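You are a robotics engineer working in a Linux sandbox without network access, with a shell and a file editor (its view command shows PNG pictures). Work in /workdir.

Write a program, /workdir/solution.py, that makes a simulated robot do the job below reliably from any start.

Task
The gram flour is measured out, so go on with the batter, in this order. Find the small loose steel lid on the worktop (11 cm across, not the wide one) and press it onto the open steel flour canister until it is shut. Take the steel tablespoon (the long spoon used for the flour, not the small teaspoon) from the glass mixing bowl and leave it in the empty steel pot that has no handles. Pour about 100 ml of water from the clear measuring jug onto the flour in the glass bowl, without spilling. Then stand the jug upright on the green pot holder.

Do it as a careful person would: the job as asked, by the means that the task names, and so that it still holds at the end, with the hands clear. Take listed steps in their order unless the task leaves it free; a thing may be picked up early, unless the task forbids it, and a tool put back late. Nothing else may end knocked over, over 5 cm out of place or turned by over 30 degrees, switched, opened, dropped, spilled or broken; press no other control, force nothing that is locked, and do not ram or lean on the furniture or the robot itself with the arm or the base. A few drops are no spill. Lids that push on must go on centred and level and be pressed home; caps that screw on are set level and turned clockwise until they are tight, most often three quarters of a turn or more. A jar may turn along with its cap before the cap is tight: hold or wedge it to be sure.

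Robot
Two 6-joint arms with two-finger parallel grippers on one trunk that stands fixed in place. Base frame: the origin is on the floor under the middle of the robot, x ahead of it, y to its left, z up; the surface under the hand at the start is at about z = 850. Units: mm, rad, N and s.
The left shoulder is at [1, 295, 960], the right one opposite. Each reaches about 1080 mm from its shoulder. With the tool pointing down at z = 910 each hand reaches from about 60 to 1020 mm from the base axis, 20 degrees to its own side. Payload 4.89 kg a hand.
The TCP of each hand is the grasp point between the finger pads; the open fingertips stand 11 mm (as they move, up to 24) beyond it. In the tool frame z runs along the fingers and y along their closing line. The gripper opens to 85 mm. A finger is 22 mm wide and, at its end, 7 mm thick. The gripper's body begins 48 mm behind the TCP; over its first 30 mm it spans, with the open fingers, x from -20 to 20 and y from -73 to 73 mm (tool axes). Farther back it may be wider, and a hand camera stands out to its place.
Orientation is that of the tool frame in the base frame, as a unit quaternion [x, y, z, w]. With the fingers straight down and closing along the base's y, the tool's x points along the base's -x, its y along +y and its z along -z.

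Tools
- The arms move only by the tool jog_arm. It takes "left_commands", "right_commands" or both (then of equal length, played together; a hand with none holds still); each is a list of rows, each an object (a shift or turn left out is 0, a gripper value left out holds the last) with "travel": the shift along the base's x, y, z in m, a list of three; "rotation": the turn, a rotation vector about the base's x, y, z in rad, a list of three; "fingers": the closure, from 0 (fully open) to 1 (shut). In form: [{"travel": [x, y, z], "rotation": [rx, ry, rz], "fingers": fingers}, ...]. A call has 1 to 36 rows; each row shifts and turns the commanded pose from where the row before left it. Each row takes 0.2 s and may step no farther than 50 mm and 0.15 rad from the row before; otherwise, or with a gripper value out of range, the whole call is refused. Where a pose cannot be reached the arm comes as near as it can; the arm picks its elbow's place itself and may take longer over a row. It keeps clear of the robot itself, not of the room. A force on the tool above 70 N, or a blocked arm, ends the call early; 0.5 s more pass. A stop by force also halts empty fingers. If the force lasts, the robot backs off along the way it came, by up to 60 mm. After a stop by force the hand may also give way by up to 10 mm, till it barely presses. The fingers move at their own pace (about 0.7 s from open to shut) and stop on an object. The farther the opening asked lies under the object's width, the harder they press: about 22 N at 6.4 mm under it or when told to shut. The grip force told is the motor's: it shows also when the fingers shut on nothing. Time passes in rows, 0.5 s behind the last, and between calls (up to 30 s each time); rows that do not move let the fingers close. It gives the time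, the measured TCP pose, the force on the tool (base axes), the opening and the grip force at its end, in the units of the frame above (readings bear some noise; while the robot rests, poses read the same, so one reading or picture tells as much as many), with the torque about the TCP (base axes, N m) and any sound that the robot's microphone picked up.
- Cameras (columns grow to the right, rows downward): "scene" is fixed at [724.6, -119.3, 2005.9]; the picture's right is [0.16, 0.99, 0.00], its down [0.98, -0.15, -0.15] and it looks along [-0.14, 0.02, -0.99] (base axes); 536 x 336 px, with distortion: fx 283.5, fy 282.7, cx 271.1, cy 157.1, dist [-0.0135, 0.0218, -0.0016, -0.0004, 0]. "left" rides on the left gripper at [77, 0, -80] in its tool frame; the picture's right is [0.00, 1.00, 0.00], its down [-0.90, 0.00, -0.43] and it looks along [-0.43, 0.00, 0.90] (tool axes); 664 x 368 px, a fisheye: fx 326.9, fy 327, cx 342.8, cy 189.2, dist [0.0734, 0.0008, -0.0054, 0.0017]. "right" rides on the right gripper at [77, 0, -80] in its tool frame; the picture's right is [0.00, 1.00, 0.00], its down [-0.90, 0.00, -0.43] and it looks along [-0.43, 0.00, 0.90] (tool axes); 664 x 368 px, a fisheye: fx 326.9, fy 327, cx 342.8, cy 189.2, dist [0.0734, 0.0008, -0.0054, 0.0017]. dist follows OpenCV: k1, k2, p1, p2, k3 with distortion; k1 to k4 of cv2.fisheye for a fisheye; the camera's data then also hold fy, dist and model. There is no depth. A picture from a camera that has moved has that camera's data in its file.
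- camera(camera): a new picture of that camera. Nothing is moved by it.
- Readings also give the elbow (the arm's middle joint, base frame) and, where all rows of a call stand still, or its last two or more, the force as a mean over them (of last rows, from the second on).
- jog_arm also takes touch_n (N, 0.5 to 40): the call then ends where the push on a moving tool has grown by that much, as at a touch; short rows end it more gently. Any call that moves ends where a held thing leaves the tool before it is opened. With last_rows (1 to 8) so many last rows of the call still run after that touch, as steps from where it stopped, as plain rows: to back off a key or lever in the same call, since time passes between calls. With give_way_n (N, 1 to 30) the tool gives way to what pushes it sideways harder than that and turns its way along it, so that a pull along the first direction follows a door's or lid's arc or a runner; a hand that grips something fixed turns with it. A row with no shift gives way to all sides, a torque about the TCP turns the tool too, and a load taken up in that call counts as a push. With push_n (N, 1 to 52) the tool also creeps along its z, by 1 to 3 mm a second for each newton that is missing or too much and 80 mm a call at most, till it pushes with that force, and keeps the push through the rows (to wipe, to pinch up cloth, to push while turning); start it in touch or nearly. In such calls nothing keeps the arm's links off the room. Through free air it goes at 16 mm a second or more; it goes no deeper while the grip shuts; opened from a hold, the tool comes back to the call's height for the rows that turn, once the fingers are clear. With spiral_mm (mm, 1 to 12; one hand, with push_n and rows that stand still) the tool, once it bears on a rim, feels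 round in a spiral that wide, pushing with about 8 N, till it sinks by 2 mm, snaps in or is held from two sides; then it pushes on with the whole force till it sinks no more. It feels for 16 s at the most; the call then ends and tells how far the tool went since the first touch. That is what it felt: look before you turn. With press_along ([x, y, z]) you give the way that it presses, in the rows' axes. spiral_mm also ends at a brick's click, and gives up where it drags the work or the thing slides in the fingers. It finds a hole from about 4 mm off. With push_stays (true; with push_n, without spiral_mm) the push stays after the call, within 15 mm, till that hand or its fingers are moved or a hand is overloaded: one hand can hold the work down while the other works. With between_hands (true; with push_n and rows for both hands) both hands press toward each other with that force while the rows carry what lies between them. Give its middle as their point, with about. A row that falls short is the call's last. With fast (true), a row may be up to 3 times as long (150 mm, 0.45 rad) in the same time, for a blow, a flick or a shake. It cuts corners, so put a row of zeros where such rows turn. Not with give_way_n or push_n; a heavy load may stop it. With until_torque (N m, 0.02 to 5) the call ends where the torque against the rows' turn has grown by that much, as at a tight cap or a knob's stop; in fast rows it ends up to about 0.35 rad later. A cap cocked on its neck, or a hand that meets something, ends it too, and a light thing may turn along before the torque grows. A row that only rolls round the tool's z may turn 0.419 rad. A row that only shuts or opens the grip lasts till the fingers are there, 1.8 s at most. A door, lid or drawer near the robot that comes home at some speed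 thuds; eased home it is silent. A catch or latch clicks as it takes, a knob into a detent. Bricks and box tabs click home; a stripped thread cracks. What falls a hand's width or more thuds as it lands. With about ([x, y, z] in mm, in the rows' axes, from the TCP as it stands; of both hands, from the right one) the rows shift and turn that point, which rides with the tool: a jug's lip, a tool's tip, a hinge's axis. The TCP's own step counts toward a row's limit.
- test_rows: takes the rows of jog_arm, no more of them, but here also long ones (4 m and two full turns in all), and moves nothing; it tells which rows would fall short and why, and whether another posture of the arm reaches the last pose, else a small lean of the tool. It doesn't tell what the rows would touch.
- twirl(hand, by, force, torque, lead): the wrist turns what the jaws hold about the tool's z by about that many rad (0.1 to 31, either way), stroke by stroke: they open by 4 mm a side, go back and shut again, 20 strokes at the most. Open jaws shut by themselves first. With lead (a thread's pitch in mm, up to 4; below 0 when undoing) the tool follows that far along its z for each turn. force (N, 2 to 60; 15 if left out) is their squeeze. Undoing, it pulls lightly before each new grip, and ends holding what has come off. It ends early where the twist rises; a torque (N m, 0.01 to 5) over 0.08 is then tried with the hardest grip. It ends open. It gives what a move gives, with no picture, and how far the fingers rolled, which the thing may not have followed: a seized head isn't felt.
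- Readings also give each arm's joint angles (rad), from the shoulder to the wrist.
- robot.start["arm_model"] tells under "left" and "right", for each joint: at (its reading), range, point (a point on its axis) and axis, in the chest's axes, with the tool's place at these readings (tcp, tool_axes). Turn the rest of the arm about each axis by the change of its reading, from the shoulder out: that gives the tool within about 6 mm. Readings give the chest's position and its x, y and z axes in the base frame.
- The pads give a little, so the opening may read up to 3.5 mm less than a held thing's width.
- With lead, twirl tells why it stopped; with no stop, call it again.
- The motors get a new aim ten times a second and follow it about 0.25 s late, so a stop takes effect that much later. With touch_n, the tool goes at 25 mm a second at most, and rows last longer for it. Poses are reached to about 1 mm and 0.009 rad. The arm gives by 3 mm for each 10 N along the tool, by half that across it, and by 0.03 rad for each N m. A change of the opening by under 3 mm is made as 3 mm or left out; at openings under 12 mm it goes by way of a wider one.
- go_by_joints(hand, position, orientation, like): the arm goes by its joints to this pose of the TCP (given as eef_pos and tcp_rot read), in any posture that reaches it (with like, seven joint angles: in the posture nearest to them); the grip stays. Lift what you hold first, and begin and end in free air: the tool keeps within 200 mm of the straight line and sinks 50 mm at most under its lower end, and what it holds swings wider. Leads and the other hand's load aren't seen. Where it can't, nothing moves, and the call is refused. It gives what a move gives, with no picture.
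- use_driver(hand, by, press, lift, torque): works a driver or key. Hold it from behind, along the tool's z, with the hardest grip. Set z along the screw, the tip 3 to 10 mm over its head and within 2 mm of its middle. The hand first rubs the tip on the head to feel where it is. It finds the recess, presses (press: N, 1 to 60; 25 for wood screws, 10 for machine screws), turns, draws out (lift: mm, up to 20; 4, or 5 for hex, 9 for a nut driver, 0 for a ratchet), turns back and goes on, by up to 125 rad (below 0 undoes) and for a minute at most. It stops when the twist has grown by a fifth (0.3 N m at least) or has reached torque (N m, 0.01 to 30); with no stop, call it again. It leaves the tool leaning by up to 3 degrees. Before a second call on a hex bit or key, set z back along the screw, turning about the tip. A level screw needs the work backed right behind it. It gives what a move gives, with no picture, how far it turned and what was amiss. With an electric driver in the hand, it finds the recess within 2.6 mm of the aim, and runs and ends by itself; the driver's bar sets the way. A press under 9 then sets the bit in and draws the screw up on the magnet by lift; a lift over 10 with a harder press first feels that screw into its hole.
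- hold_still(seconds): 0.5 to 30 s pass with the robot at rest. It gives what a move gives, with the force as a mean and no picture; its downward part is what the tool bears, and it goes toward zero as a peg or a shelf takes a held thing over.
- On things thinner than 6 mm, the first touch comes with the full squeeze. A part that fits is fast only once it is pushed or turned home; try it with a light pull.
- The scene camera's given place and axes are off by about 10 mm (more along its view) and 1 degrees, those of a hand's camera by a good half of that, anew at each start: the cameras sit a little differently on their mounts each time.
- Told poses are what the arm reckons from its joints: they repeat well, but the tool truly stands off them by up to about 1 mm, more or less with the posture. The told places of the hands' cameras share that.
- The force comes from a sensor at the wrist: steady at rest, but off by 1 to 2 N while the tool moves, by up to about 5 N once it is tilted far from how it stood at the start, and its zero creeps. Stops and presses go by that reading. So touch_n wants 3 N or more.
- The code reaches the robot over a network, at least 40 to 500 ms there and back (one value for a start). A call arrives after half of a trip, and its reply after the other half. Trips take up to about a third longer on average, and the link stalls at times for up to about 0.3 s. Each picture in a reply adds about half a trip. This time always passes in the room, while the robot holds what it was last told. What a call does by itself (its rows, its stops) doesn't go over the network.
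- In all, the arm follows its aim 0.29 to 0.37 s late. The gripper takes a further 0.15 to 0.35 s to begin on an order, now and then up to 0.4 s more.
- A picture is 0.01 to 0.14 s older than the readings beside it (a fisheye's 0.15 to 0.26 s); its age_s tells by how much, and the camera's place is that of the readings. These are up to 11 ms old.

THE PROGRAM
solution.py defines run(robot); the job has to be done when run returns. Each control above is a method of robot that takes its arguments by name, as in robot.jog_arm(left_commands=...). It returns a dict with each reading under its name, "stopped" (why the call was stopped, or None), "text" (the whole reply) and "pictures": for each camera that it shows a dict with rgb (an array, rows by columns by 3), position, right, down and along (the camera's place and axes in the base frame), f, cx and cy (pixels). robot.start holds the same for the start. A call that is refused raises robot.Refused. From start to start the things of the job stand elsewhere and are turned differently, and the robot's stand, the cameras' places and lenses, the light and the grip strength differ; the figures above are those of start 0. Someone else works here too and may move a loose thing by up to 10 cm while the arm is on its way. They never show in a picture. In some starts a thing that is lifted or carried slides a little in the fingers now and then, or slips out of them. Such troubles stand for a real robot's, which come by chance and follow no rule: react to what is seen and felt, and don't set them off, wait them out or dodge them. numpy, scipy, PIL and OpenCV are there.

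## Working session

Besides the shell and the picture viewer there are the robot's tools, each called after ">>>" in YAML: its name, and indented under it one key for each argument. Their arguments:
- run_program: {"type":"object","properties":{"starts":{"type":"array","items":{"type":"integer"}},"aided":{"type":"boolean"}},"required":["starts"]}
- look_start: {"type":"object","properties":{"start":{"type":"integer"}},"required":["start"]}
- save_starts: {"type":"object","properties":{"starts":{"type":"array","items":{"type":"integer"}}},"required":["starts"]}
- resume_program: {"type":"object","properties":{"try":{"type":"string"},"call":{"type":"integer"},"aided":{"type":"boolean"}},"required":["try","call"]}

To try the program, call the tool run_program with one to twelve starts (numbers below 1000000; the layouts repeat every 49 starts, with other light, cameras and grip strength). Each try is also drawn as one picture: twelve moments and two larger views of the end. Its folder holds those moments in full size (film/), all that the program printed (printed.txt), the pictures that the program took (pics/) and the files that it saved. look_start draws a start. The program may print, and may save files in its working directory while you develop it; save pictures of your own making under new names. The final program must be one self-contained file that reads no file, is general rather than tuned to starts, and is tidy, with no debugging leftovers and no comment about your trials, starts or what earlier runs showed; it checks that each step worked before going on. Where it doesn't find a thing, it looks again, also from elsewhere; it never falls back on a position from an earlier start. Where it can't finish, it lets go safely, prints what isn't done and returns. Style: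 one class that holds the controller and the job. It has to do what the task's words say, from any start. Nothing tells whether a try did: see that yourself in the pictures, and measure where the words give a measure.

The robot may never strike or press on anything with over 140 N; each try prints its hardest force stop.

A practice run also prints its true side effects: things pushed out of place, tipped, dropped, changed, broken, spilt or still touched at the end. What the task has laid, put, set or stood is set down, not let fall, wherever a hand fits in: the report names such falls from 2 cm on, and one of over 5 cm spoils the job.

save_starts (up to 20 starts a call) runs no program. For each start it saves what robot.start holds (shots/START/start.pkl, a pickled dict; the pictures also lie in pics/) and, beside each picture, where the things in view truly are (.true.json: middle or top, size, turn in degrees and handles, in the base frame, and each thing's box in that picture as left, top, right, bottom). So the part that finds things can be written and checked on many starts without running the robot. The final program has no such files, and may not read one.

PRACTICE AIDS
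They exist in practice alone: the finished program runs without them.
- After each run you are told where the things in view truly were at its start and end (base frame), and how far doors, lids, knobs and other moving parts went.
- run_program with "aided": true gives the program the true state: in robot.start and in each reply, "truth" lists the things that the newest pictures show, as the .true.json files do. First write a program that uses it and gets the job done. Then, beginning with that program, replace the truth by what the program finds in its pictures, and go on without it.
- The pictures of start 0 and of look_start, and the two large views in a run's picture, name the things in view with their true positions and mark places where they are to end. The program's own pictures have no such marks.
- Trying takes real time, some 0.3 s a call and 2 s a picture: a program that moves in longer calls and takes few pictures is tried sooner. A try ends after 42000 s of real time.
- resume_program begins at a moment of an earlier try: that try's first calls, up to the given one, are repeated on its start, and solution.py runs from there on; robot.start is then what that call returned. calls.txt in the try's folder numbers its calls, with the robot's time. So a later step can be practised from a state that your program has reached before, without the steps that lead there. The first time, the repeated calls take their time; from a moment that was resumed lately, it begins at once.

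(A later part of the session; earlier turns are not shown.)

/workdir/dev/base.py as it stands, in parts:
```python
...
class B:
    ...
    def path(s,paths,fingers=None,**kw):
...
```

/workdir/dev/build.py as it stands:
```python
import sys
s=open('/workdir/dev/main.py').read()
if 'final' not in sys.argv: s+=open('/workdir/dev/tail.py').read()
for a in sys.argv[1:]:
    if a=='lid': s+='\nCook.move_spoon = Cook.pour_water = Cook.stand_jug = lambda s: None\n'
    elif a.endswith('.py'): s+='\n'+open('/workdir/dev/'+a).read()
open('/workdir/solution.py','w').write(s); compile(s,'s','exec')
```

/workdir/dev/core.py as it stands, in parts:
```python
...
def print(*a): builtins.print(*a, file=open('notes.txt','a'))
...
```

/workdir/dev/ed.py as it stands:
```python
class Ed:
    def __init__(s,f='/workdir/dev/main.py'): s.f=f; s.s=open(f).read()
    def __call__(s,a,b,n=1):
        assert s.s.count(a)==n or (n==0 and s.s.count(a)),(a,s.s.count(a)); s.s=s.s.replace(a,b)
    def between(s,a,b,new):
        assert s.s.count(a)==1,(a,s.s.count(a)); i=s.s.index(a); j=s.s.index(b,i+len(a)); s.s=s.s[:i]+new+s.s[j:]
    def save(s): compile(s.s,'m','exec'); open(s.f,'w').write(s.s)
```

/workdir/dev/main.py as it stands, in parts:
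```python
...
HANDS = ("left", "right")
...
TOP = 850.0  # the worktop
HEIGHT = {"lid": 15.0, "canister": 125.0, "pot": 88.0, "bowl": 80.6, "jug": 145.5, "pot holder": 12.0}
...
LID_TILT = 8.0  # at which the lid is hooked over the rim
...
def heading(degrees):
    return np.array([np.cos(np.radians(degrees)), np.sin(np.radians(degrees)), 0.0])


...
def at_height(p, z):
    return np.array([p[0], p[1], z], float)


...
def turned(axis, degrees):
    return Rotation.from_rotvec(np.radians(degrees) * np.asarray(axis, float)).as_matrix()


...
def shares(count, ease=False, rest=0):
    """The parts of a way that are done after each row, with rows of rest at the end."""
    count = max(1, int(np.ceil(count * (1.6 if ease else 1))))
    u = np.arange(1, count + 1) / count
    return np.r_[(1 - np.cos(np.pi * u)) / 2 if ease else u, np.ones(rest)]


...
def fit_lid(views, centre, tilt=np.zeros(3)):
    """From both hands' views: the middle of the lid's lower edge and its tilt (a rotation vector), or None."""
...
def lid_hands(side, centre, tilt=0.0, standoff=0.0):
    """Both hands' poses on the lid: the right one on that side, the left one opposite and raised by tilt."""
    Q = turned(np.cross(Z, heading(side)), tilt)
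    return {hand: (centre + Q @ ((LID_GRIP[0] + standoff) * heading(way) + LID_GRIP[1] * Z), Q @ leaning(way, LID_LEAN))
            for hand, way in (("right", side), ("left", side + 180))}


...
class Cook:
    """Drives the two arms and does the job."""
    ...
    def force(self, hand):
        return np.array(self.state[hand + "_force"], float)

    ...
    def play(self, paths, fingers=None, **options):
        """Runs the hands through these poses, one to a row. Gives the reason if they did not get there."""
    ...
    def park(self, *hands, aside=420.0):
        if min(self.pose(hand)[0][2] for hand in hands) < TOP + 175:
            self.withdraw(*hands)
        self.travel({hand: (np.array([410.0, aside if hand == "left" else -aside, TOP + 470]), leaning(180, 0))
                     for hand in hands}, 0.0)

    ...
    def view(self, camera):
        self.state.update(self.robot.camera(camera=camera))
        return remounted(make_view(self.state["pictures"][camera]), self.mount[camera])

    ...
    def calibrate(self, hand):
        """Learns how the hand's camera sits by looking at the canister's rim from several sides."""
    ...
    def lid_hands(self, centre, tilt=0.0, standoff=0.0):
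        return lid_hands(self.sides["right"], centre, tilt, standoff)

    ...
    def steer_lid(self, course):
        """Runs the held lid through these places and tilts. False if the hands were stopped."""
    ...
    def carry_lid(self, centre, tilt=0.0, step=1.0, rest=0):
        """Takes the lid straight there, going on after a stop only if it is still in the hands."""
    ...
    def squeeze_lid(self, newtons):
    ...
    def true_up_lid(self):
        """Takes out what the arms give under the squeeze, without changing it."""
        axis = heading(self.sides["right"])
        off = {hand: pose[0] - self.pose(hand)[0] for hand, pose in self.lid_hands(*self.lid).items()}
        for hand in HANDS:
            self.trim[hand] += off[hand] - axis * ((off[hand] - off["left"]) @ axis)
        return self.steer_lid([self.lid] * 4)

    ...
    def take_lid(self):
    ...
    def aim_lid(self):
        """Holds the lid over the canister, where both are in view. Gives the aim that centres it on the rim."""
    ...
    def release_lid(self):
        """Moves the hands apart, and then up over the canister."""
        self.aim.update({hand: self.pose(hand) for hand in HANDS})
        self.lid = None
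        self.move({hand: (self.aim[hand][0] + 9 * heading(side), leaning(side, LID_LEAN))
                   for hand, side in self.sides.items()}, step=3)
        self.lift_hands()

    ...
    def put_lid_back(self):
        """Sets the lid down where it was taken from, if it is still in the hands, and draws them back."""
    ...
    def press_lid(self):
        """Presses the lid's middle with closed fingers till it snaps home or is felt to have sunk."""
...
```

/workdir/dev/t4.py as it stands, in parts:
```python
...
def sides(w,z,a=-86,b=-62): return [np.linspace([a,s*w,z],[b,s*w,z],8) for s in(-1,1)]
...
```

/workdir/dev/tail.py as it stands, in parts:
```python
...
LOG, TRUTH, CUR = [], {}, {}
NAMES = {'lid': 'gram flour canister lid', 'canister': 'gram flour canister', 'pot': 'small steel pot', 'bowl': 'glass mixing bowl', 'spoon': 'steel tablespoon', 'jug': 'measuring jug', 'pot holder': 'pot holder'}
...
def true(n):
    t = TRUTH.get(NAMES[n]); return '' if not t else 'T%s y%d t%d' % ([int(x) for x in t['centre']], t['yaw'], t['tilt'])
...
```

```bash
cd /workdir; d=$(ls -d runs/036_* | head -1); sed -n 1,75p $d/lid.txt | cut -c1-190
```

```text
   92 take_lid  z850 t0.0 L [-47.9   0.1  15. ] R [49.6  0.4 15. ] F [-0.4 -0.2  0. ] [1.1 0.2 0. ] w 85.1 85.1 g 0.1 0.1 
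   94 squeeze_l z850 t0.0 L [-46.7   0.2  15.3] R [49.2  0.2 15. ] F [-3.3  0.7  0.2] [ 3.9 -0.8  0.3] w 85.6 85.1 g 0.2 0.5 
   95 squeeze_l z850 t0.0 L [-46.2   0.5  15.3] R [49.4  0.1 14.9] F [-4.3  0.4  0. ] [ 5.2 -0.2 -0.2] w 85.6 85.6 g 0.2 0.9 
   96 squeeze_l z850 t0.0 L [-46.4   0.8  15.3] R [49.   0.5 14.9] F [-5.   0.9 -0.3] [ 6.1 -1.   0.3] w 85.6 85.6 g 0.2 0.8 
   98 carry_lid z850 t0.0 L [-46.    0.9  22.6] R [49.5  0.3 23.2] F [-5.8  1.  -0.6] [ 6.9 -0.8 -0.3] w 85.6 85.6 g 0.0 0.8 
  100 squeeze_l z858 t0.0 L [-45.7   0.6  14.8] R [49.5  0.3 15.4] F [-9.7  2.3 -0.4] [11.  -2.6  0.1] w 86.1 86.1 g 0.4 0.9 
  101 squeeze_l z858 t0.0 L [-45.4   0.7  14.7] R [49.7  0.5 15.4] F [-13.7   1.9  -0.6] [14.6 -2.  -0.4] w 86.1 86.1 g 0.4 1.0 
  103 true_up_l z858 t0.0 L [-47.4   0.1  15.9] R [47.2  0.1 15.4] F [-13.1   1.6  -0.9] [14.2 -1.2 -0.5] w 86.1 86.1 g 0.6 1.1 
  107 carry_lid z858 t0.0 L [-47.8  -0.  152.5] R [ 47.1  -0.  152.3] F [-12.5   1.   -0.7] [13.4 -1.3 -0.6] w 86.1 86.1 g 0.4 0.8 
  111 carry_lid z995 t0.0 L [  18.1 -160.7   96.5] R [ 112.8 -160.8   96.8] F [-13.9   1.   -0.3] [14.4 -1.3 -0.2] w 86.1 86.1 g 0.9 0.3 
  112 close_can z1075 t0.0 L [-48.3  -2.   15.6] R [46.2  1.  15.9] F [-13.    0.8   0. ] [13.8 -0.2  0.6] w 86.1 86.1 g 0.4 1.3 
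  114 carry_lid z1075 t0.0 L [-48.4  -0.5  15.7] R [46.2 -0.4 15.9] F [-13.1   0.9  -0.1] [13.9 -0.6  0.3] w 86.1 86.1 g 0.9 0.8 
  118 carry_lid z1075 t0.0 L [-41.2  -1.3 -65.2] R [ 53.3  -0.7 -64.7] F [-13.4   2.2  -0.1] [14.1 -2.1  0.9] w 86.1 86.1 g 0.3 1.0 
  120 carry_lid z994 t0.0 L [-45.4  -0.7  16.4] R [48.  -0.5  2.3] F [-13.7   0.9   2.1] [14.4 -1.1 -2.1] w 86.1 86.1 g 0.7 0.7 
  122 true_up_l z987 t8.0 L [-45.1   0.2  21.6] R [48.4  0.2  8.4] F [-14.8   1.    2.1] [15.5 -0.9 -2.6] w 86.1 86.1 g 0.7 1.1 
  124 carry_lid z987 t8.0 L [-45.2   0.2  13.8] R [48.5  0.9  0.3] F [-14.6   2.1   2.8] [16.  -1.8 -1.7] w 86.1 86.1 g 1.1 0.1 
  127 carry_lid z979 t8.0 L [-53.2  -0.1  22. ] R [40.   0.3  8. ] F [-14.3   1.3   1.9] [16.5 -1.1 -2.2] w 86.1 86.1 g 0.5 0.7 
  129 carry_lid z979 t8.0 L [-47.2   0.2  17.8] R [46.6  0.7  8.3] F [-13.7   1.7   0.9] [15.9 -1.5 -0.7] w 86.1 86.1 g 0.3 1.6 
  131 carry_lid z977 t6.0 L [-46.8   0.2  18.1] R [47.3  0.4  9.9] F [-13.1   1.7   1. ] [16.8 -1.2 -1.5] w 86.1 86.1 g 0.3 1.5 
  133 carry_lid z976 t5.0 L [-46.9  -0.   17.9] R [47.4  0.4 11.3] F [-12.4   0.1   0.2] [14.  -0.1 -0.8] w 86.1 86.1 g 1.0 1.1 
  135 carry_lid z975 t4.0 L [-47.1   0.1  16.8] R [47.2  0.1 12.3] F [-11.5   0.9   0.2] [13.4 -1.  -0.8] w 86.1 86.1 g 0.6 1.1 
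  136 carry_lid z975 t3.0 L [-47.6   0.3  16.4] R [46.7  0.4 13.6] F [-11.7   0.5   0.1] [14.4 -0.8  0.2] w 86.1 86.1 g 0.5 0.6 
  138 carry_lid z974 t2.0 L [-48.2   0.8  14.9] R [46.2  0.4 14.8] F [-12.3  -0.2   0.3] [14.3  0.3  0.2] w 86.1 86.1 g 0.5 1.3 
  140 carry_lid z973 t1.0 L [-48.7   0.2  13.9] R [46.  -0.  15.3] F [-11.4   0.6  -0.4] [14.  -0.2  0.8] w 86.1 86.1 g 0.5 1.7 
  143 carry_lid z972 t0.0 L [-46.7  -0.1  10.7] R [47.6 -0.1 12.6] F [-13.1   1.6   0.2] [14.8 -0.6  0.8] w 86.1 86.1 g 0.5 0.6 
  145 carry_lid z967 t0.0 L [-42.3   0.6  14.9] R [51.8  0.5 16.7] F [-13.4   0.3   0.2] [12.6  0.3 -0.4] w 86.1 86.1 g 1.0 0.6 
  148 carry_lid z967 t0.0 L [-48.    0.2  27.1] R [46.6  0.3 28.1] F [-12.9   1.5  -1.1] [14.4 -1.6 -0.8] w 86.1 86.1 g 0.1 0.8 
  150 squeeze_l z979 t0.0 L [-47.9   0.5  14.8] R [46.7  0.5 16.2] F [-15.1   1.1  -1.4] [16.1 -1.3 -0.8] w 86.1 86.1 g 0.6 1.1 
  152 carry_lid z979 t0.0 L [-48.    0.1 110.8] R [ 46.4   0.5 112.5] F [-15.1   1.5  -0.8] [15.9 -1.6  0. ] w 86.1 86.1 g 0.9 1.3 
  154 close_can z1075 t0.0 L [-47.7   1.4  14.8] R [46.5 -1.  16.7] F [-14.    1.2  -0.6] [15.2 -0.9  0.4] w 86.1 86.1 g 0.2 0.6 
  155 carry_lid z1075 t0.0 L [-47.7   0.2  15. ] R [46.5 -0.  16.6] F [-14.    0.9  -1. ] [15.5 -0.8  0.2] w 86.1 86.1 g 0.5 1.0 
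  159 carry_lid z1075 t0.0 L [-40.2   0.5 -65.8] R [ 54.1   0.6 -63.9] F [-13.8   1.   -0.3] [15.1 -1.3  0.4] w 86.1 86.1 g 1.0 0.8 
  161 carry_lid z994 t0.0 L [-45.2  -0.   14.7] R [48.2  0.1  2.4] F [-16.2   1.4   1.3] [16.6 -0.3 -1.2] w 86.1 86.1 g 0.0 1.4 
  163 true_up_l z987 t8.0 L [-45.1   0.2  22.6] R [48.4  0.3  9.1] F [-16.7   0.9   2.1] [16.9  0.1 -2.1] w 86.1 86.1 g 0.8 1.5 
  165 carry_lid z987 t8.0 L [-44.9  -0.   13.8] R [48.2 -0.2 -1.2] F [-16.5   0.3   3.1] [17.9  0.5 -2. ] w 86.1 86.1 g 0.7 1.2 
  168 carry_lid z978 t8.0 L [-54.3   0.3  22.5] R [38.8 -0.   7.7] F [-13.2   0.3   1.5] [16.6 -0.7 -2.1] w 86.1 86.1 g 0.9 1.2 
  170 carry_lid z978 t8.0 L [-48.    0.4  19.3] R [45.5  0.2  8.2] F [-14.4   0.7   1.5] [16.6  0.6 -1.3] w 86.1 86.1 g 0.1 1.5 
  172 carry_lid z976 t6.0 L [-47.5   0.5  18.7] R [46.4  0.3 10. ] F [-13.3  -0.    1.1] [15.9 -0.4 -1.7] w 86.1 86.1 g 0.4 0.6 
  174 carry_lid z975 t5.0 L [-47.8   0.5  18.4] R [46.5  0.5 10.8] F [-12.8  -0.    0.9] [15.5 -0.3 -0.8] w 86.1 86.1 g 1.1 1.1 
  176 carry_lid z974 t4.0 L [-48.5   0.4  17.5] R [45.6  0.  11.6] F [-14.2   0.4   0.2] [16.7 -0.3 -0.1] w 86.1 86.1 g 0.6 0.7 
  178 carry_lid z973 t3.0 L [-49.2   0.5  17.2] R [45.2  0.4 13.5] F [-14.5   1.9   0.2] [17.5 -2.4 -0.5] w 86.1 86.1 g 0.4 0.8 
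  180 carry_lid z973 t2.0 L [-49.6  -0.2  16.2] R [44.9 -0.2 14.7] F [-15.2   1.4   0.1] [18.  -1.2 -0.5] w 86.1 86.1 g 1.0 0.9 
  182 carry_lid z972 t1.0 L [-49.9   0.3  14.7] R [44.7  0.2 15.7] F [-14.5   0.5   0. ] [16.8 -0.1  0.3] w 86.1 86.1 g 0.4 1.0 
  184 carry_lid z971 t0.0 L [-48.1   0.3  12.2] R [46.1  0.2 13. ] F [-14.8  -0.    0.5] [15.1 -0.   0.2] w 86.1 86.1 g 1.0 1.1 
  186 carry_lid z967 t0.0 L [-43.1   0.1  15.9] R [51.2 -0.1 16.9] F [-16.5  -0.5  -0.3] [16.3 -0.4  0.4] w 86.1 86.1 g 0.1 1.2 
  189 carry_lid z967 t0.0 L [-48.9  -0.1  27.9] R [45.4 -0.1 27.9] F [-15.8   0.   -0.9] [16.6 -0.1 -0.7] w 86.1 86.1 g 0.5 0.8 
  192 carry_lid z979 t0.0 L [-49.3  -0.3 111.5] R [ 45.    0.1 112.1] F [-15.3   1.9  -0.9] [15.9 -2.  -0.2] w 86.1 86.1 g 0.8 0.9 
  193 close_can z1075 t0.0 L [-49.    0.1  15.9] R [45.3  0.3 16.3] F [-16.3   1.5  -1.5] [16.8 -1.6  0.3] w 86.1 86.1 g 0.7 1.1 
  195 carry_lid z1075 t0.0 L [-49.   -0.1  15.9] R [45.3  0.5 16.3] F [-16.    1.   -1.4] [16.7 -1.4  0.3] w 86.1 86.1 g 0.8 1.2 
  199 carry_lid z1075 t0.0 L [-43.2   0.1 -65.4] R [ 51.3  -0.1 -64.2] F [-14.2  -0.7  -0.3] [15.9  1.1  1.2] w 86.1 86.1 g 0.7 1.5 
  201 carry_lid z994 t0.0 L [-46.4   0.   16.6] R [46.7 -0.   2.4] F [-15.7   0.9   1.6] [17.4  0.2 -2.2] w 86.1 86.1 g 0.5 0.9 
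  203 true_up_l z987 t8.0 L [-45.4  -0.   21.8] R [48.1  0.1  8.8] F [-16.9   1.2   2.4] [17.5 -0.6 -2.6] w 86.1 86.1 g 0.6 1.0 
  205 carry_lid z987 t8.0 L [-45.3  -0.3  11.7] R [48.1 -0.6 -1.5] F [-16.8   0.8   2.6] [17.9 -0.8 -2.4] w 86.1 86.1 g 0.9 0.9 
  208 carry_lid z977 t8.0 L [-54.6   0.2  21.5] R [38.8  0.   8.1] F [-13.5   0.5   2.1] [16.5 -0.  -1.8] w 86.1 86.1 g 0.4 0.9 
  210 carry_lid z977 t8.0 L [-48.5   0.4  17.9] R [45.4 -0.2  8.4] F [-14.5   1.2   1.4] [17.  -1.7 -2. ] w 86.1 86.1 g 0.6 1.1 
  212 carry_lid z975 t6.0 L [-48.1   0.1  17.8] R [45.9  0.1  9.7] F [-14.7   1.7   0.5] [16.5 -1.4 -1.2] w 86.1 86.1 g 0.9 0.8 
  214 carry_lid z974 t5.0 L [-48.3   0.2  18.3] R [46.1 -0.2 11.5] F [-13.9  -0.4   4.1] [17.1 -0.1 -0.4] w 86.1 86.1 g 0.5 0.8 
  217 carry_lid z973 t4.0 L [-48.1   1.3  21.9] R [45.8  1.2 12.6] F [-15.   -0.3   0.8] [16.9 -0.9 -1. ] w 86.1 86.1 g 0.9 1.0 
  218 carry_lid z975 t6.0 L [-47.9   0.1  17.5] R [46.2  0.1  9.9] F [-13.1   0.3   1.1] [15.9  0.1 -0.7] w 86.1 86.1 g 0.4 0.4 
  220 carry_lid z974 t5.0 L [-48.4  -0.   16.5] R [45.8 -0.2 10.8] F [-13.5   0.6   1.2] [15.8 -0.1 -0.1] w 86.1 86.1 g 1.3 1.5 
  222 carry_lid z973 t4.0 L [-49.2  -0.3  16.1] R [45.1 -0.3 11.7] F [-13.9   1.1   0. ] [15.9 -0.5  0.1] w 86.1 86.1 g 0.3 0.5 
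  224 carry_lid z972 t3.0 L [-49.4  -0.1  14.4] R [44.9 -0.1 12.7] F [-14.2   1.4  -0.1] [16.1 -1.   0.5] w 86.1 86.1 g 0.5 1.3 
  226 carry_lid z971 t2.0 L [-50.3  -0.2  13.3] R [44.2 -0.2 13.4] F [-14.7   1.    0.2] [17.1 -0.5 -0.6] w 86.1 86.1 g 0.8 1.2 
  228 carry_lid z969 t1.0 L [-50.4  -0.2  13. ] R [43.9 -0.5 14.7] F [-14.3   1.6   0.5] [16.6 -0.   0.3] w 86.1 86.1 g 0.1 1.2 
  230 carry_lid z968 t0.0 L [-48.8  -0.3  12.8] R [45.4 -0.4 13.8] F [-14.3   0.8   0.4] [15.  -0.4  0. ] w 86.1 86.1 g 1.0 0.9 
  232 carry_lid z967 t0.0 L [-44.   -0.1  13.9] R [50.3 -0.6 14.9] F [-15.3  -0.    1. ] [14.4  0.  -0.9] w 86.4 86.1 g 0.9 1.2 
  235 carry_lid z967 t0.0 L [-49.7  -0.1  24.5] R [44.6 -0.4 26.1] F [-15.6   0.8  -2.1] [16.7 -1.4 -1.7] w 86.1 86.1 g 0.8 0.9 
  238 close_can z979 t0.0 L [-50.3  -0.6   5. ] R [44.1 -0.7  7.3] F [-14.6   0.2  -1.7] [15.1 -0.5  0.1] w 86.1 86.1 g 0.8 0.8 
  240 carry_lid z971 t0.0 L [-49.7  -0.4  20.9] R [44.8 -0.5 22.3] F [-14.5   0.   -2.8] [15.9 -0.2 -1.1] w 86.1 86.1 g 0.7 1.2 
  243 close_can z979 t0.0 L [-49.7  -0.3   8. ] R [44.6 -0.6 10.2] F [-15.8   0.2  -1.2] [15.2 -0.3 -0.4] w 86.1 86.1 g 0.4 1.5 
  245 carry_lid z974 t0.0 L [-49.7  -0.1  18.8] R [44.7 -0.3 19.8] F [-15.5   1.2  -0.5] [17.1 -1.5 -0.4] w 86.1 86.1 g 0.9 0.9 
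  248 carry_lid z979 t0.0 L [-50.3  -0.6 109.6] R [ 44.   -0.6 110.7] F [-15.3   1.2  -0.6] [16.4 -1.6 -0.9] w 86.1 86.1 g 0.9 1.4 
  249 close_can z1075 t0.0 L [-50.1  -1.   13.9] R [44.4  0.2 15.1] F [-14.9   0.1  -0.5] [15.9 -0.5  0. ] w 86.1 86.1 g 0.8 0.8 
  251 carry_lid z1075 t0.0 L [-50.1  -0.3  13.8] R [44.4 -0.3 15.1] F [-14.7   0.2  -0.9] [16.1 -0.7 -0.1] w 86.1 86.1 g 0.6 1.0 
  254 carry_lid z1075 t0.0 L [-43.6  -0.4 -65.9] R [ 50.8  -0.4 -65.4] F [-15.3  -0.1   0.4] [15.7  0.2 -0.2] w 86.1 86.1 g 0.5 1.1 
```

```bash
cd /workdir/dev; cp main.py main_036.py; cat > /tmp/e.py <<'EOF'
import sys; sys.path.insert(0,'/workdir/dev')
from ed import Ed
rep=Ed()
rep.between('    def hook_lid(self, rim):','    def release_lid(self):','''    def load(self):
        """The upward force on the held lid."""
        return sum(self.force(hand)[2] for hand in HANDS)

    def hook_lid(self, rim):
        """Hooks the lid's low edge over the rim and levels it while drawing it along, so that the canister follows
        and stays centred; then lowers it till it is felt to bear. False if an edge met the rim."""
        def hooked(drawn, tilt=LID_TILT, depth=3.0):
            return rim + drawn * heading(self.sides["left"]) + (52 * np.sin(np.radians(tilt)) - depth) * Z, tilt

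        if not (self.carry_lid(*hooked(-7, 0, -20), step=12) and self.carry_lid(*hooked(-7, depth=-6), step=2.5, rest=3)
                and self.true_up_lid()):
            return False
        free = self.load()
        if not (self.carry_lid(*hooked(-7), step=1.5) and self.carry_lid(*hooked(2), rest=2)):
            return False
        for tilt in (6, 5, 4, 3, 2, 1, 0):
            if not self.carry_lid(*hooked(10 - tilt, tilt, 3.5 - tilt / 16), step=0.4, rest=1) or self.load() > free + 3.5:
                return False
        if not (self.carry_lid(*hooked(9, 0, 4), rest=2) and self.true_up_lid()):
            return False
        for depth in (7, 10, 14, 15.5, 17):
            if not self.carry_lid(*hooked(9, 0, depth), rest=3):
                return False
            if self.snapped or self.load() > free + (3 if depth > 10 else 8):
                break
        return True

    def unhook_lid(self, free):
        """Lifts the lid off the rim. If the canister's weight comes along, the lid is rocked loose just over the top."""
        low = self.lid[0]
        for _ in range(5):
            self.carry_lid(low + 12 * Z, step=1.5, rest=3)
            if self.load() > free - 2.2:
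                return self.carry_lid(low + 25 * Z, step=2)
            self.steer_lid([(low + 4 * Z, tilt) for tilt in (0, 2, 4, 0, -4, 0, 4, 0, -4, 0)])
        raise RuntimeError("the lid is stuck askew on the canister")

    def seat_lid(self):
        """Sets the lid on the canister and lets go once it is seen to be down over the rim all round."""
        if not self.carry_lid(at_height(self.lid[0], TOP + HEIGHT["canister"] + 20), step=15):
            return False
        for _ in range(3):
            rim = self.aim_lid()
            if rim is None:
                return False
            free = self.load()
            if self.hook_lid(rim):
                seen = fit_lid([self.view(hand) for hand in HANDS], self.lid[0])
                if seen is not None and seen[0][2] + 56 * np.radians(np.linalg.norm(seen[1])) < rim[2] - 3:
                    self.at["lid"] = at_height(seen[0], TOP)
                    self.release_lid()
                    return True
            self.at["canister"] = at_height(self.lid[0], TOP)
            if not self.unhook_lid(free):
                break
            self.squeeze_lid(15)
        return False

''')
rep.save()
EOF
python3 /tmp/e.py
cat > x7.py <<'EOF'
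def close_canister(self):
    self.calibrate("right"); self.park("right"); self.calibrate("left")
    k = 0; TR = 7
    def out(*a): builtins.print(*a, file=open('trials.txt', 'a'))
    load = self.load
    def can(): return TRUTH[NAMES['canister']]
    def lid(): return TRUTH[NAMES['lid']]
    def rel(): return (can()['yaw'] - lid()['yaw']) % 22.5
    def twist(by):
        s0 = self.sides['right']; T0 = dict(self.trim); U = shares(max(2, abs(by) / 1.5), rest=1)
        self.play({h: [(lid_hands(s0 + by * u, *self.lid)[h][0] + turned(Z, by * u) @ T0[h], lid_hands(s0 + by * u, *self.lid)[h][1]) for u in U] for h in HANDS})
        self.sides = {h: s + by for h, s in self.sides.items()}; self.trim = {h: turned(Z, by) @ t for h, t in T0.items()}
    def seen_txt(axis):
        seen = fit_lid([self.view(h) for h in HANDS], self.lid[0])
        return seen, 'seen None' if seen is None else 'seen z%.1f tilt %.1f roll %.1f' % (seen[0][2], seen[1] @ np.cross(Z, axis), seen[1] @ axis)
    for j in range(6):
        if not self.take_lid(): out('TAKE FAILED'); self.put_lid_back(); self.park('right'); continue
        side0 = self.sides['right']
        self.carry_lid(at_height(self.lid[0], TOP + 145), step=15)
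        while True:
            self.carry_lid(self.at["canister"] + 225 * Z, step=15, rest=1)
            want = (self.sides['right'] + rel() - 11.25 - side0 + 11.25) % 22.5 - 11.25 + side0
            twist(want - self.sides['right'])
            axis = heading(self.sides["right"]); across = np.cross(Z, axis)
            rim = self.aim_lid()
            if rim is None: out('AIM NONE', true('canister'), true('lid')); break
            free0 = load()
            k += 1; r0 = rel()
            c0 = np.array(can()['centre'], float); l0 = np.array(lid()['centre'], float) - 9 * Z
            err = l0 - self.lid[0] + rim - at_height(c0, 975)
            def hooked(drawn, tilt=8, depth=3.0): return rim - drawn * axis + (52 * np.sin(np.radians(tilt)) - depth) * Z, tilt
            self.carry_lid(*hooked(-7, 0, -20), step=12); self.carry_lid(*hooked(-7, depth=-6), step=2.5, rest=3); self.true_up_lid()
            free = load()
            self.carry_lid(*hooked(-7), step=1.5); self.carry_lid(*hooked(2), rest=2)
            s = ['f%.1f' % (free - free0)]; ok = True
            for tilt in (6, 5, 4, 3, 2, 1, 0):
                self.carry_lid(*hooked(10 - tilt, tilt, 3.5 - tilt / 16), step=0.4, rest=1)
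                if abs(load() - free) > 1.8: s.append('%d:%.1f' % (tilt, load() - free))
                if load() > free + 3.5: ok = False; break
            jam = False
            if ok:
                self.carry_lid(*hooked(9, 0, 4), rest=2); self.true_up_lid()
                bias = 0 if k < TR else (-2.5, 2.5)[k % 2]
                s.append('bias%.1f' % bias)
                for depth in (7, 10):
                    self.carry_lid(hooked(9, 0, depth)[0], bias, rest=3); s.append('D%d:%.1f l%d' % (depth, load() - free, lid()['tilt']))
                    if load() > free + 8: jam = True; break
                seen, t = seen_txt(axis); s.append(t)
            out(k, 'OK  ' if ok and not jam else 'JAM ' if jam else 'FAIL', 'err %4.1f %4.1f %4.1f' % (err @ axis, err @ across, err[2]), 'rel %.0f>%.0f' % (r0, rel()), ' '.join(s))
            if jam or k >= TR + 3:
                self.at['lid'] = at_height(self.lid[0] if seen is None else seen[0], TOP)
                self.release_lid(); out('released', true('lid'), true('canister'))
                try: self.press_lid(); out('PRESSED', self.snapped, true('lid'), true('canister'))
                except RuntimeError as e: out('PRESS FAILED', self.snapped, true('lid'), true('canister'))
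                return
            if ok and load() < free + 3: self.carry_lid(hooked(2, 0, 10)[0], bias, rest=1)
            self.at["canister"] = at_height(self.lid[0], TOP)
            low = self.lid[0]
            for n in range(6):
                self.carry_lid(low + 12 * Z, step=1.5, rest=3)
                out('   lift', 'canz', can()['centre'][2], 'load %.1f' % (load() - free0), '%.1f' % (load() - free))
                if can()['centre'][2] < 915: break
                self.steer_lid([(low + 4 * Z, tilt) for tilt in (0, 2, 4, 0, -4, 0, 4, 0, -4, 0)])
            self.carry_lid(low + 25 * Z, step=2)
            self.squeeze_lid(15)
            if k % 4 == 0: break
        if self.lid is not None: self.carry_lid(at_height(self.lid[0], 1040), step=10); twist(side0 - self.sides['right'])
        self.put_lid_back(); self.park('right')
Cook.close_canister = close_canister
EOF
python3 build.py lid x7.py
```

```text
(no output)
```

>>> run_program:
  starts: [114,116,125,132,134,138,58,48]
  aided: true

```text
start 114: the program ran to its end; ended at 566 s after 299 calls; force stops 0; side effects: none; picture: runs/037_start114/film.png
truly, at the start (base frame, mm): gram flour canister middle [447.0, 164.0, 912.0], turned -122.0 degrees; steel tablespoon middle [968.0, -117.0, 905.0], turned -152.0 degrees; small steel pot middle [450.0, -87.0, 894.0], turned -165.0 degrees; measuring jug middle [815.0, -265.0, 922.0], turned -125.0 degrees; glass mixing bowl middle [1002.0, -81.0, 890.0], turned -90.0 degrees; pot holder middle [481.0, -292.0, 856.0], turned -90.0 degrees; gram flour canister lid middle [540.0, 310.0, 859.0], turned -90.0 degrees; chopped onion bowl middle [800.0, 150.0, 868.0], turned -90.0 degrees; chopped green chilli bowl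 middle [795.0, 55.0, 868.0], turned -90.0 degrees; spice box lid middle [745.0, 360.0, 857.0], turned -90.0 degrees; ladle middle [700.0, -50.0, 894.0], turned -86.0 degrees; teaspoon middle [550.0, 500.0, 857.0], turned -90.0 degrees
truly, at the end (base frame, mm): gram flour canister middle [436.0, 184.0, 912.0], turned -121.0 degrees; steel tablespoon middle [968.0, -117.0, 905.0], turned -152.0 degrees; small steel pot middle [450.0, -87.0, 894.0], turned -165.0 degrees; measuring jug middle [815.0, -265.0, 922.0], turned -125.0 degrees; glass mixing bowl middle [1002.0, -81.0, 890.0], turned -90.0 degrees; pot holder middle [481.0, -292.0, 856.0], turned -90.0 degrees; gram flour canister lid middle [436.0, 184.0, 970.0], turned -88.0 degrees
truly, parts that move: kitchen scale tare button slides from 0 (shut) to 2 (open) mm: -0 at the start, -0 to -0 on the way, -0 at the end; top brown cabinet drawer slides from 0 (shut) to 575 (open) mm: 0 at the start, 0 to 0 on the way, 0 at the end; second brown cabinet drawer slides from 0 (shut) to 575 (open) mm: 0 at the start, 0 to 0 on the way, 0 at the end

start 116: the program ran to its end; ended at 507 s after 297 calls; force stops 0; side effects: none; picture: runs/037_start116/film.png
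truly, at the start (base frame, mm): gram flour canister middle [443.0, 166.0, 912.0], turned 15.0 degrees; steel tablespoon middle [868.0, -67.0, 905.0], turned -152.0 degrees; small steel pot middle [416.0, -35.0, 894.0], turned 51.0 degrees; measuring jug middle [715.0, -215.0, 922.0], turned -125.0 degrees; glass mixing bowl middle [902.0, -31.0, 890.0], turned -90.0 degrees; pot holder middle [450.0, -310.0, 856.0], turned 179.0 degrees; ladle middle [600.0, 0.0, 894.0], turned -86.0 degrees; gram flour canister lid middle [440.0, 360.0, 859.0], turned -90.0 degrees; chopped onion bowl middle [700.0, 200.0, 868.0], turned -90.0 degrees; chopped green chilli bowl middle [695.0, 105.0, 868.0], turned -90.0 degrees; big burner knob middle [556.0, -540.0, 906.0], turned to 0.0 degrees (shut 0.0, open 170.0); steel kadai pan middle [745.0, -540.0, 1036.0], turned -65.0 degrees; spice box lid middle [645.0, 410.0, 857.0], turned -90.0 degrees; chopped coriander bowl middle [705.0, 10.0, 868.0], turned -90.0 degrees; big burner pan support middle [745.0, -540.0, 964.0], turned -90.0 degrees
truly, at the end (base frame, mm): gram flour canister middle [425.0, 180.0, 912.0], turned 15.0 degrees; steel tablespoon middle [868.0, -67.0, 905.0], turned -152.0 degrees; small steel pot middle [416.0, -35.0, 894.0], turned 51.0 degrees; measuring jug middle [715.0, -215.0, 922.0], turned -125.0 degrees; glass mixing bowl middle [902.0, -31.0, 890.0], turned -90.0 degrees; pot holder middle [450.0, -310.0, 856.0], turned 179.0 degrees; gram flour canister lid middle [425.0, 180.0, 970.0], turned -87.0 degrees
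truly, parts that move: big burner knob turns from 0 (shut) to 170 (open) degrees: 0 at the start, 0 to 0 on the way, 0 at the end; kitchen scale tare button slides from 0 (shut) to 2 (open) mm: -0 at the start, -0 to -0 on the way, -0 at the end

start 125: the program ran to its end; ended at 509 s after 299 calls; force stops 0; side effects: none; picture: runs/037_start125/film.png
truly, at the start (base frame, mm): gram flour canister middle [455.0, 70.0, 912.0], turned 5.0 degrees; steel tablespoon middle [868.0, -167.0, 905.0], turned -152.0 degrees; small steel pot middle [385.0, -116.0, 894.0], turned -54.0 degrees; measuring jug middle [907.0, -347.0, 922.0], turned 87.0 degrees; glass mixing bowl middle [902.0, -131.0, 890.0], turned -90.0 degrees; pot holder middle [413.0, -407.0, 856.0], turned -104.0 degrees; ladle middle [600.0, -100.0, 894.0], turned -86.0 degrees; chopped coriander bowl middle [705.0, -90.0, 868.0], turned -90.0 degrees
truly, at the end (base frame, mm): gram flour canister middle [441.0, 85.0, 912.0], turned 5.0 degrees; steel tablespoon middle [868.0, -167.0, 905.0], turned -152.0 degrees; small steel pot middle [385.0, -116.0, 894.0], turned -54.0 degrees; measuring jug middle [907.0, -347.0, 922.0], turned 87.0 degrees; glass mixing bowl middle [902.0, -131.0, 890.0], turned -90.0 degrees; pot holder middle [413.0, -407.0, 856.0], turned -104.0 degrees
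truly, parts that move: kitchen scale tare button slides from 0 (shut) to 2 (open) mm: -0 at the start, -0 to -0 on the way, -0 at the end

start 132: the program ran to its end; ended at 569 s after 295 calls; force stops 0; side effects: none; picture: runs/037_start132/film.png
truly, at the start (base frame, mm): gram flour canister middle [406.0, 104.0, 912.0], turned 77.0 degrees; steel tablespoon middle [868.0, -117.0, 905.0], turned -152.0 degrees; small steel pot middle [420.0, -113.0, 894.0], turned 30.0 degrees; measuring jug middle [715.0, -265.0, 922.0], turned -125.0 degrees; glass mixing bowl middle [902.0, -81.0, 890.0], turned -90.0 degrees; pot holder middle [414.0, -378.0, 856.0], turned 168.0 degrees; ladle middle [600.0, -50.0, 894.0], turned -86.0 degrees; gram flour canister lid middle [440.0, 310.0, 859.0], turned -90.0 degrees
truly, at the end (base frame, mm): gram flour canister middle [399.0, 120.0, 912.0], turned 77.0 degrees; steel tablespoon middle [868.0, -117.0, 905.0], turned -152.0 degrees; small steel pot middle [420.0, -113.0, 894.0], turned 30.0 degrees; measuring jug middle [715.0, -265.0, 922.0], turned -125.0 degrees; glass mixing bowl middle [902.0, -81.0, 890.0], turned -90.0 degrees; pot holder middle [414.0, -378.0, 856.0], turned 168.0 degrees
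truly, parts that move: kitchen scale tare button slides from 0 (shut) to 2 (open) mm: -0 at the start, -0 to -0 on the way, -0 at the end

start 134: the program ran to its end; ended at 489 s after 296 calls; force stops 0; side effects: none; picture: runs/037_start134/film.png
truly, at the start (base frame, mm): gram flour canister middle [435.0, 208.0, 912.0], turned 36.0 degrees; steel tablespoon middle [968.0, -67.0, 905.0], turned -152.0 degrees; small steel pot middle [469.0, -33.0, 894.0], turned 103.0 degrees; measuring jug middle [834.0, -247.0, 922.0], turned -179.0 degrees; glass mixing bowl middle [1002.0, -31.0, 890.0], turned -90.0 degrees; pot holder middle [564.0, -300.0, 856.0], turned 121.0 degrees; ladle middle [700.0, 0.0, 894.0], turned -86.0 degrees; gram flour canister lid middle [540.0, 360.0, 859.0], turned -90.0 degrees; big burner knob middle [656.0, -540.0, 906.0], turned to 0.0 degrees (shut 0.0, open 170.0)
truly, at the end (base frame, mm): gram flour canister middle [422.0, 231.0, 912.0], turned 48.0 degrees; steel tablespoon middle [968.0, -67.0, 905.0], turned -152.0 degrees; small steel pot middle [469.0, -33.0, 894.0], turned 103.0 degrees; measuring jug middle [834.0, -247.0, 922.0], turned -179.0 degrees; glass mixing bowl middle [1002.0, -31.0, 890.0], turned -90.0 degrees; pot holder middle [564.0, -300.0, 856.0], turned 121.0 degrees; gram flour canister lid middle [422.0, 231.0, 970.0], turned -101.0 degrees
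truly, parts that move: big burner knob turns from 0 (shut) to 170 (open) degrees: 0 at the start, 0 to 0 on the way, 0 at the end; kitchen scale tare button slides from 0 (shut) to 2 (open) mm: -0 at the start, -0 to -0 on the way, -0 at the end; top brown cabinet drawer slides from 0 (shut) to 575 (open) mm: 0 at the start, 0 to 0 on the way, 0 at the end; second brown cabinet drawer slides from 0 (shut) to 575 (open) mm: 0 at the start, 0 to 0 on the way, 0 at the end

start 138: the program ran to its end; ended at 583 s after 299 calls; force stops 0; side effects: none; picture: runs/037_start138/film.png
truly, at the start (base frame, mm): gram flour canister middle [563.0, 69.0, 912.0], turned -10.0 degrees; steel tablespoon middle [968.0, -167.0, 905.0], turned -152.0 degrees; small steel pot middle [451.0, -122.0, 894.0], turned 19.0 degrees; measuring jug middle [819.0, -356.0, 922.0], turned 164.0 degrees; glass mixing bowl middle [1002.0, -131.0, 890.0], turned -90.0 degrees; pot holder middle [536.0, -422.0, 856.0], turned 164.0 degrees; gram flour canister lid middle [540.0, 260.0, 859.0], turned -90.0 degrees; teaspoon middle [550.0, 450.0, 857.0], turned -90.0 degrees; spice box lid middle [745.0, 310.0, 857.0], turned -90.0 degrees; chopped onion bowl middle [800.0, 100.0, 868.0], turned -90.0 degrees; chopped green chilli bowl middle [795.0, 5.0, 868.0], turned -90.0 degrees
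truly, at the end (base frame, mm): gram flour canister middle [542.0, 77.0, 912.0], turned -4.0 degrees; steel tablespoon middle [968.0, -167.0, 905.0], turned -152.0 degrees; small steel pot middle [451.0, -122.0, 894.0], turned 19.0 degrees; measuring jug middle [819.0, -356.0, 922.0], turned 164.0 degrees; glass mixing bowl middle [1002.0, -131.0, 890.0], turned -90.0 degrees; pot holder middle [536.0, -422.0, 856.0], turned 164.0 degrees
truly, parts that move: kitchen scale tare button slides from 0 (shut) to 2 (open) mm: -0 at the start, -0 to -0 on the way, -0 at the end

start 58: the program ran to its end; ended at 582 s after 307 calls; force stops 0; side effects: none; picture: runs/037_start58/film.png
truly, at the start (base frame, mm): gram flour canister middle [543.0, 161.0, 912.0], turned 148.0 degrees; steel tablespoon middle [968.0, -117.0, 905.0], turned -152.0 degrees; small steel pot middle [498.0, -53.0, 894.0], turned -37.0 degrees; measuring jug middle [855.0, -286.0, 922.0], turned 178.0 degrees; glass mixing bowl middle [1002.0, -81.0, 890.0], turned -90.0 degrees; pot holder middle [505.0, -359.0, 856.0], turned -177.0 degrees; gram flour canister lid middle [540.0, 310.0, 859.0], turned -90.0 degrees; spice box lid middle [745.0, 360.0, 857.0], turned -90.0 degrees; teaspoon middle [550.0, 500.0, 857.0], turned -90.0 degrees; chopped onion bowl middle [800.0, 150.0, 868.0], turned -90.0 degrees; ladle middle [700.0, -50.0, 894.0], turned -86.0 degrees; chopped green chilli bowl middle [795.0, 55.0, 868.0], turned -90.0 degrees; kitchen scale tare button middle [682.0, 550.0, 869.0], slid to -0.0 (shut 0.0, open 2.0)
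truly, at the end (base frame, mm): gram flour canister middle [570.0, 169.0, 912.0], turned 145.0 degrees; steel tablespoon middle [968.0, -117.0, 905.0], turned -152.0 degrees; small steel pot middle [498.0, -53.0, 894.0], turned -37.0 degrees; measuring jug middle [855.0, -286.0, 922.0], turned 178.0 degrees; glass mixing bowl middle [1002.0, -81.0, 890.0], turned -90.0 degrees; pot holder middle [505.0, -359.0, 856.0], turned -177.0 degrees
truly, parts that move: kitchen scale tare button slides from 0 (shut) to 2 (open) mm: -0 at the start, -0 to -0 on the way, -0 at the end

start 48: the program ran to its end; ended at 528 s after 296 calls; force stops 0; side effects: none; picture: runs/037_start48/film.png
truly, at the start (base frame, mm): gram flour canister middle [436.0, 104.0, 912.0], turned -144.0 degrees; steel tablespoon middle [868.0, -167.0, 905.0], turned -152.0 degrees; small steel pot middle [392.0, -103.0, 894.0], turned 124.0 degrees; measuring jug middle [744.0, -372.0, 922.0], turned -2.0 degrees; glass mixing bowl middle [902.0, -131.0, 890.0], turned -90.0 degrees; pot holder middle [408.0, -401.0, 856.0], turned -83.0 degrees; steel kadai pan middle [745.0, -640.0, 1036.0], turned -65.0 degrees; ladle middle [600.0, -100.0, 894.0], turned -86.0 degrees; skimmer middle [931.0, -520.0, 1237.0], turned -175.0 degrees; gram flour canister lid middle [440.0, 260.0, 859.0], turned -90.0 degrees; big burner pan support middle [745.0, -640.0, 964.0], turned -90.0 degrees; big burner knob middle [556.0, -640.0, 906.0], turned to 0.0 degrees (shut 0.0, open 170.0); turner middle [930.0, -620.0, 1246.0], turned 180.0 degrees; chopped coriander bowl middle [705.0, -90.0, 868.0], turned -90.0 degrees; chopped onion bowl middle [700.0, 100.0, 868.0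], turned -90.0 degrees
truly, at the end (base frame, mm): gram flour canister middle [414.0, 109.0, 912.0], turned -147.0 degrees; steel tablespoon middle [868.0, -167.0, 905.0], turned -152.0 degrees; small steel pot middle [392.0, -103.0, 894.0], turned 124.0 degrees; measuring jug middle [744.0, -372.0, 922.0], turned -2.0 degrees; glass mixing bowl middle [902.0, -131.0, 890.0], turned -90.0 degrees; pot holder middle [408.0, -401.0, 856.0], turned -83.0 degrees
truly, parts that move: big burner knob turns from 0 (shut) to 170 (open) degrees: 0 at the start, 0 to 0 on the way, 0 at the end; kitchen scale tare button slides from 0 (shut) to 2 (open) mm: -0 at the start, -0 to -0 on the way, -0 at the end; top brown cabinet drawer slides from 0 (shut) to 575 (open) mm: 0 at the start, 0 to 0 on the way, 0 at the end
```

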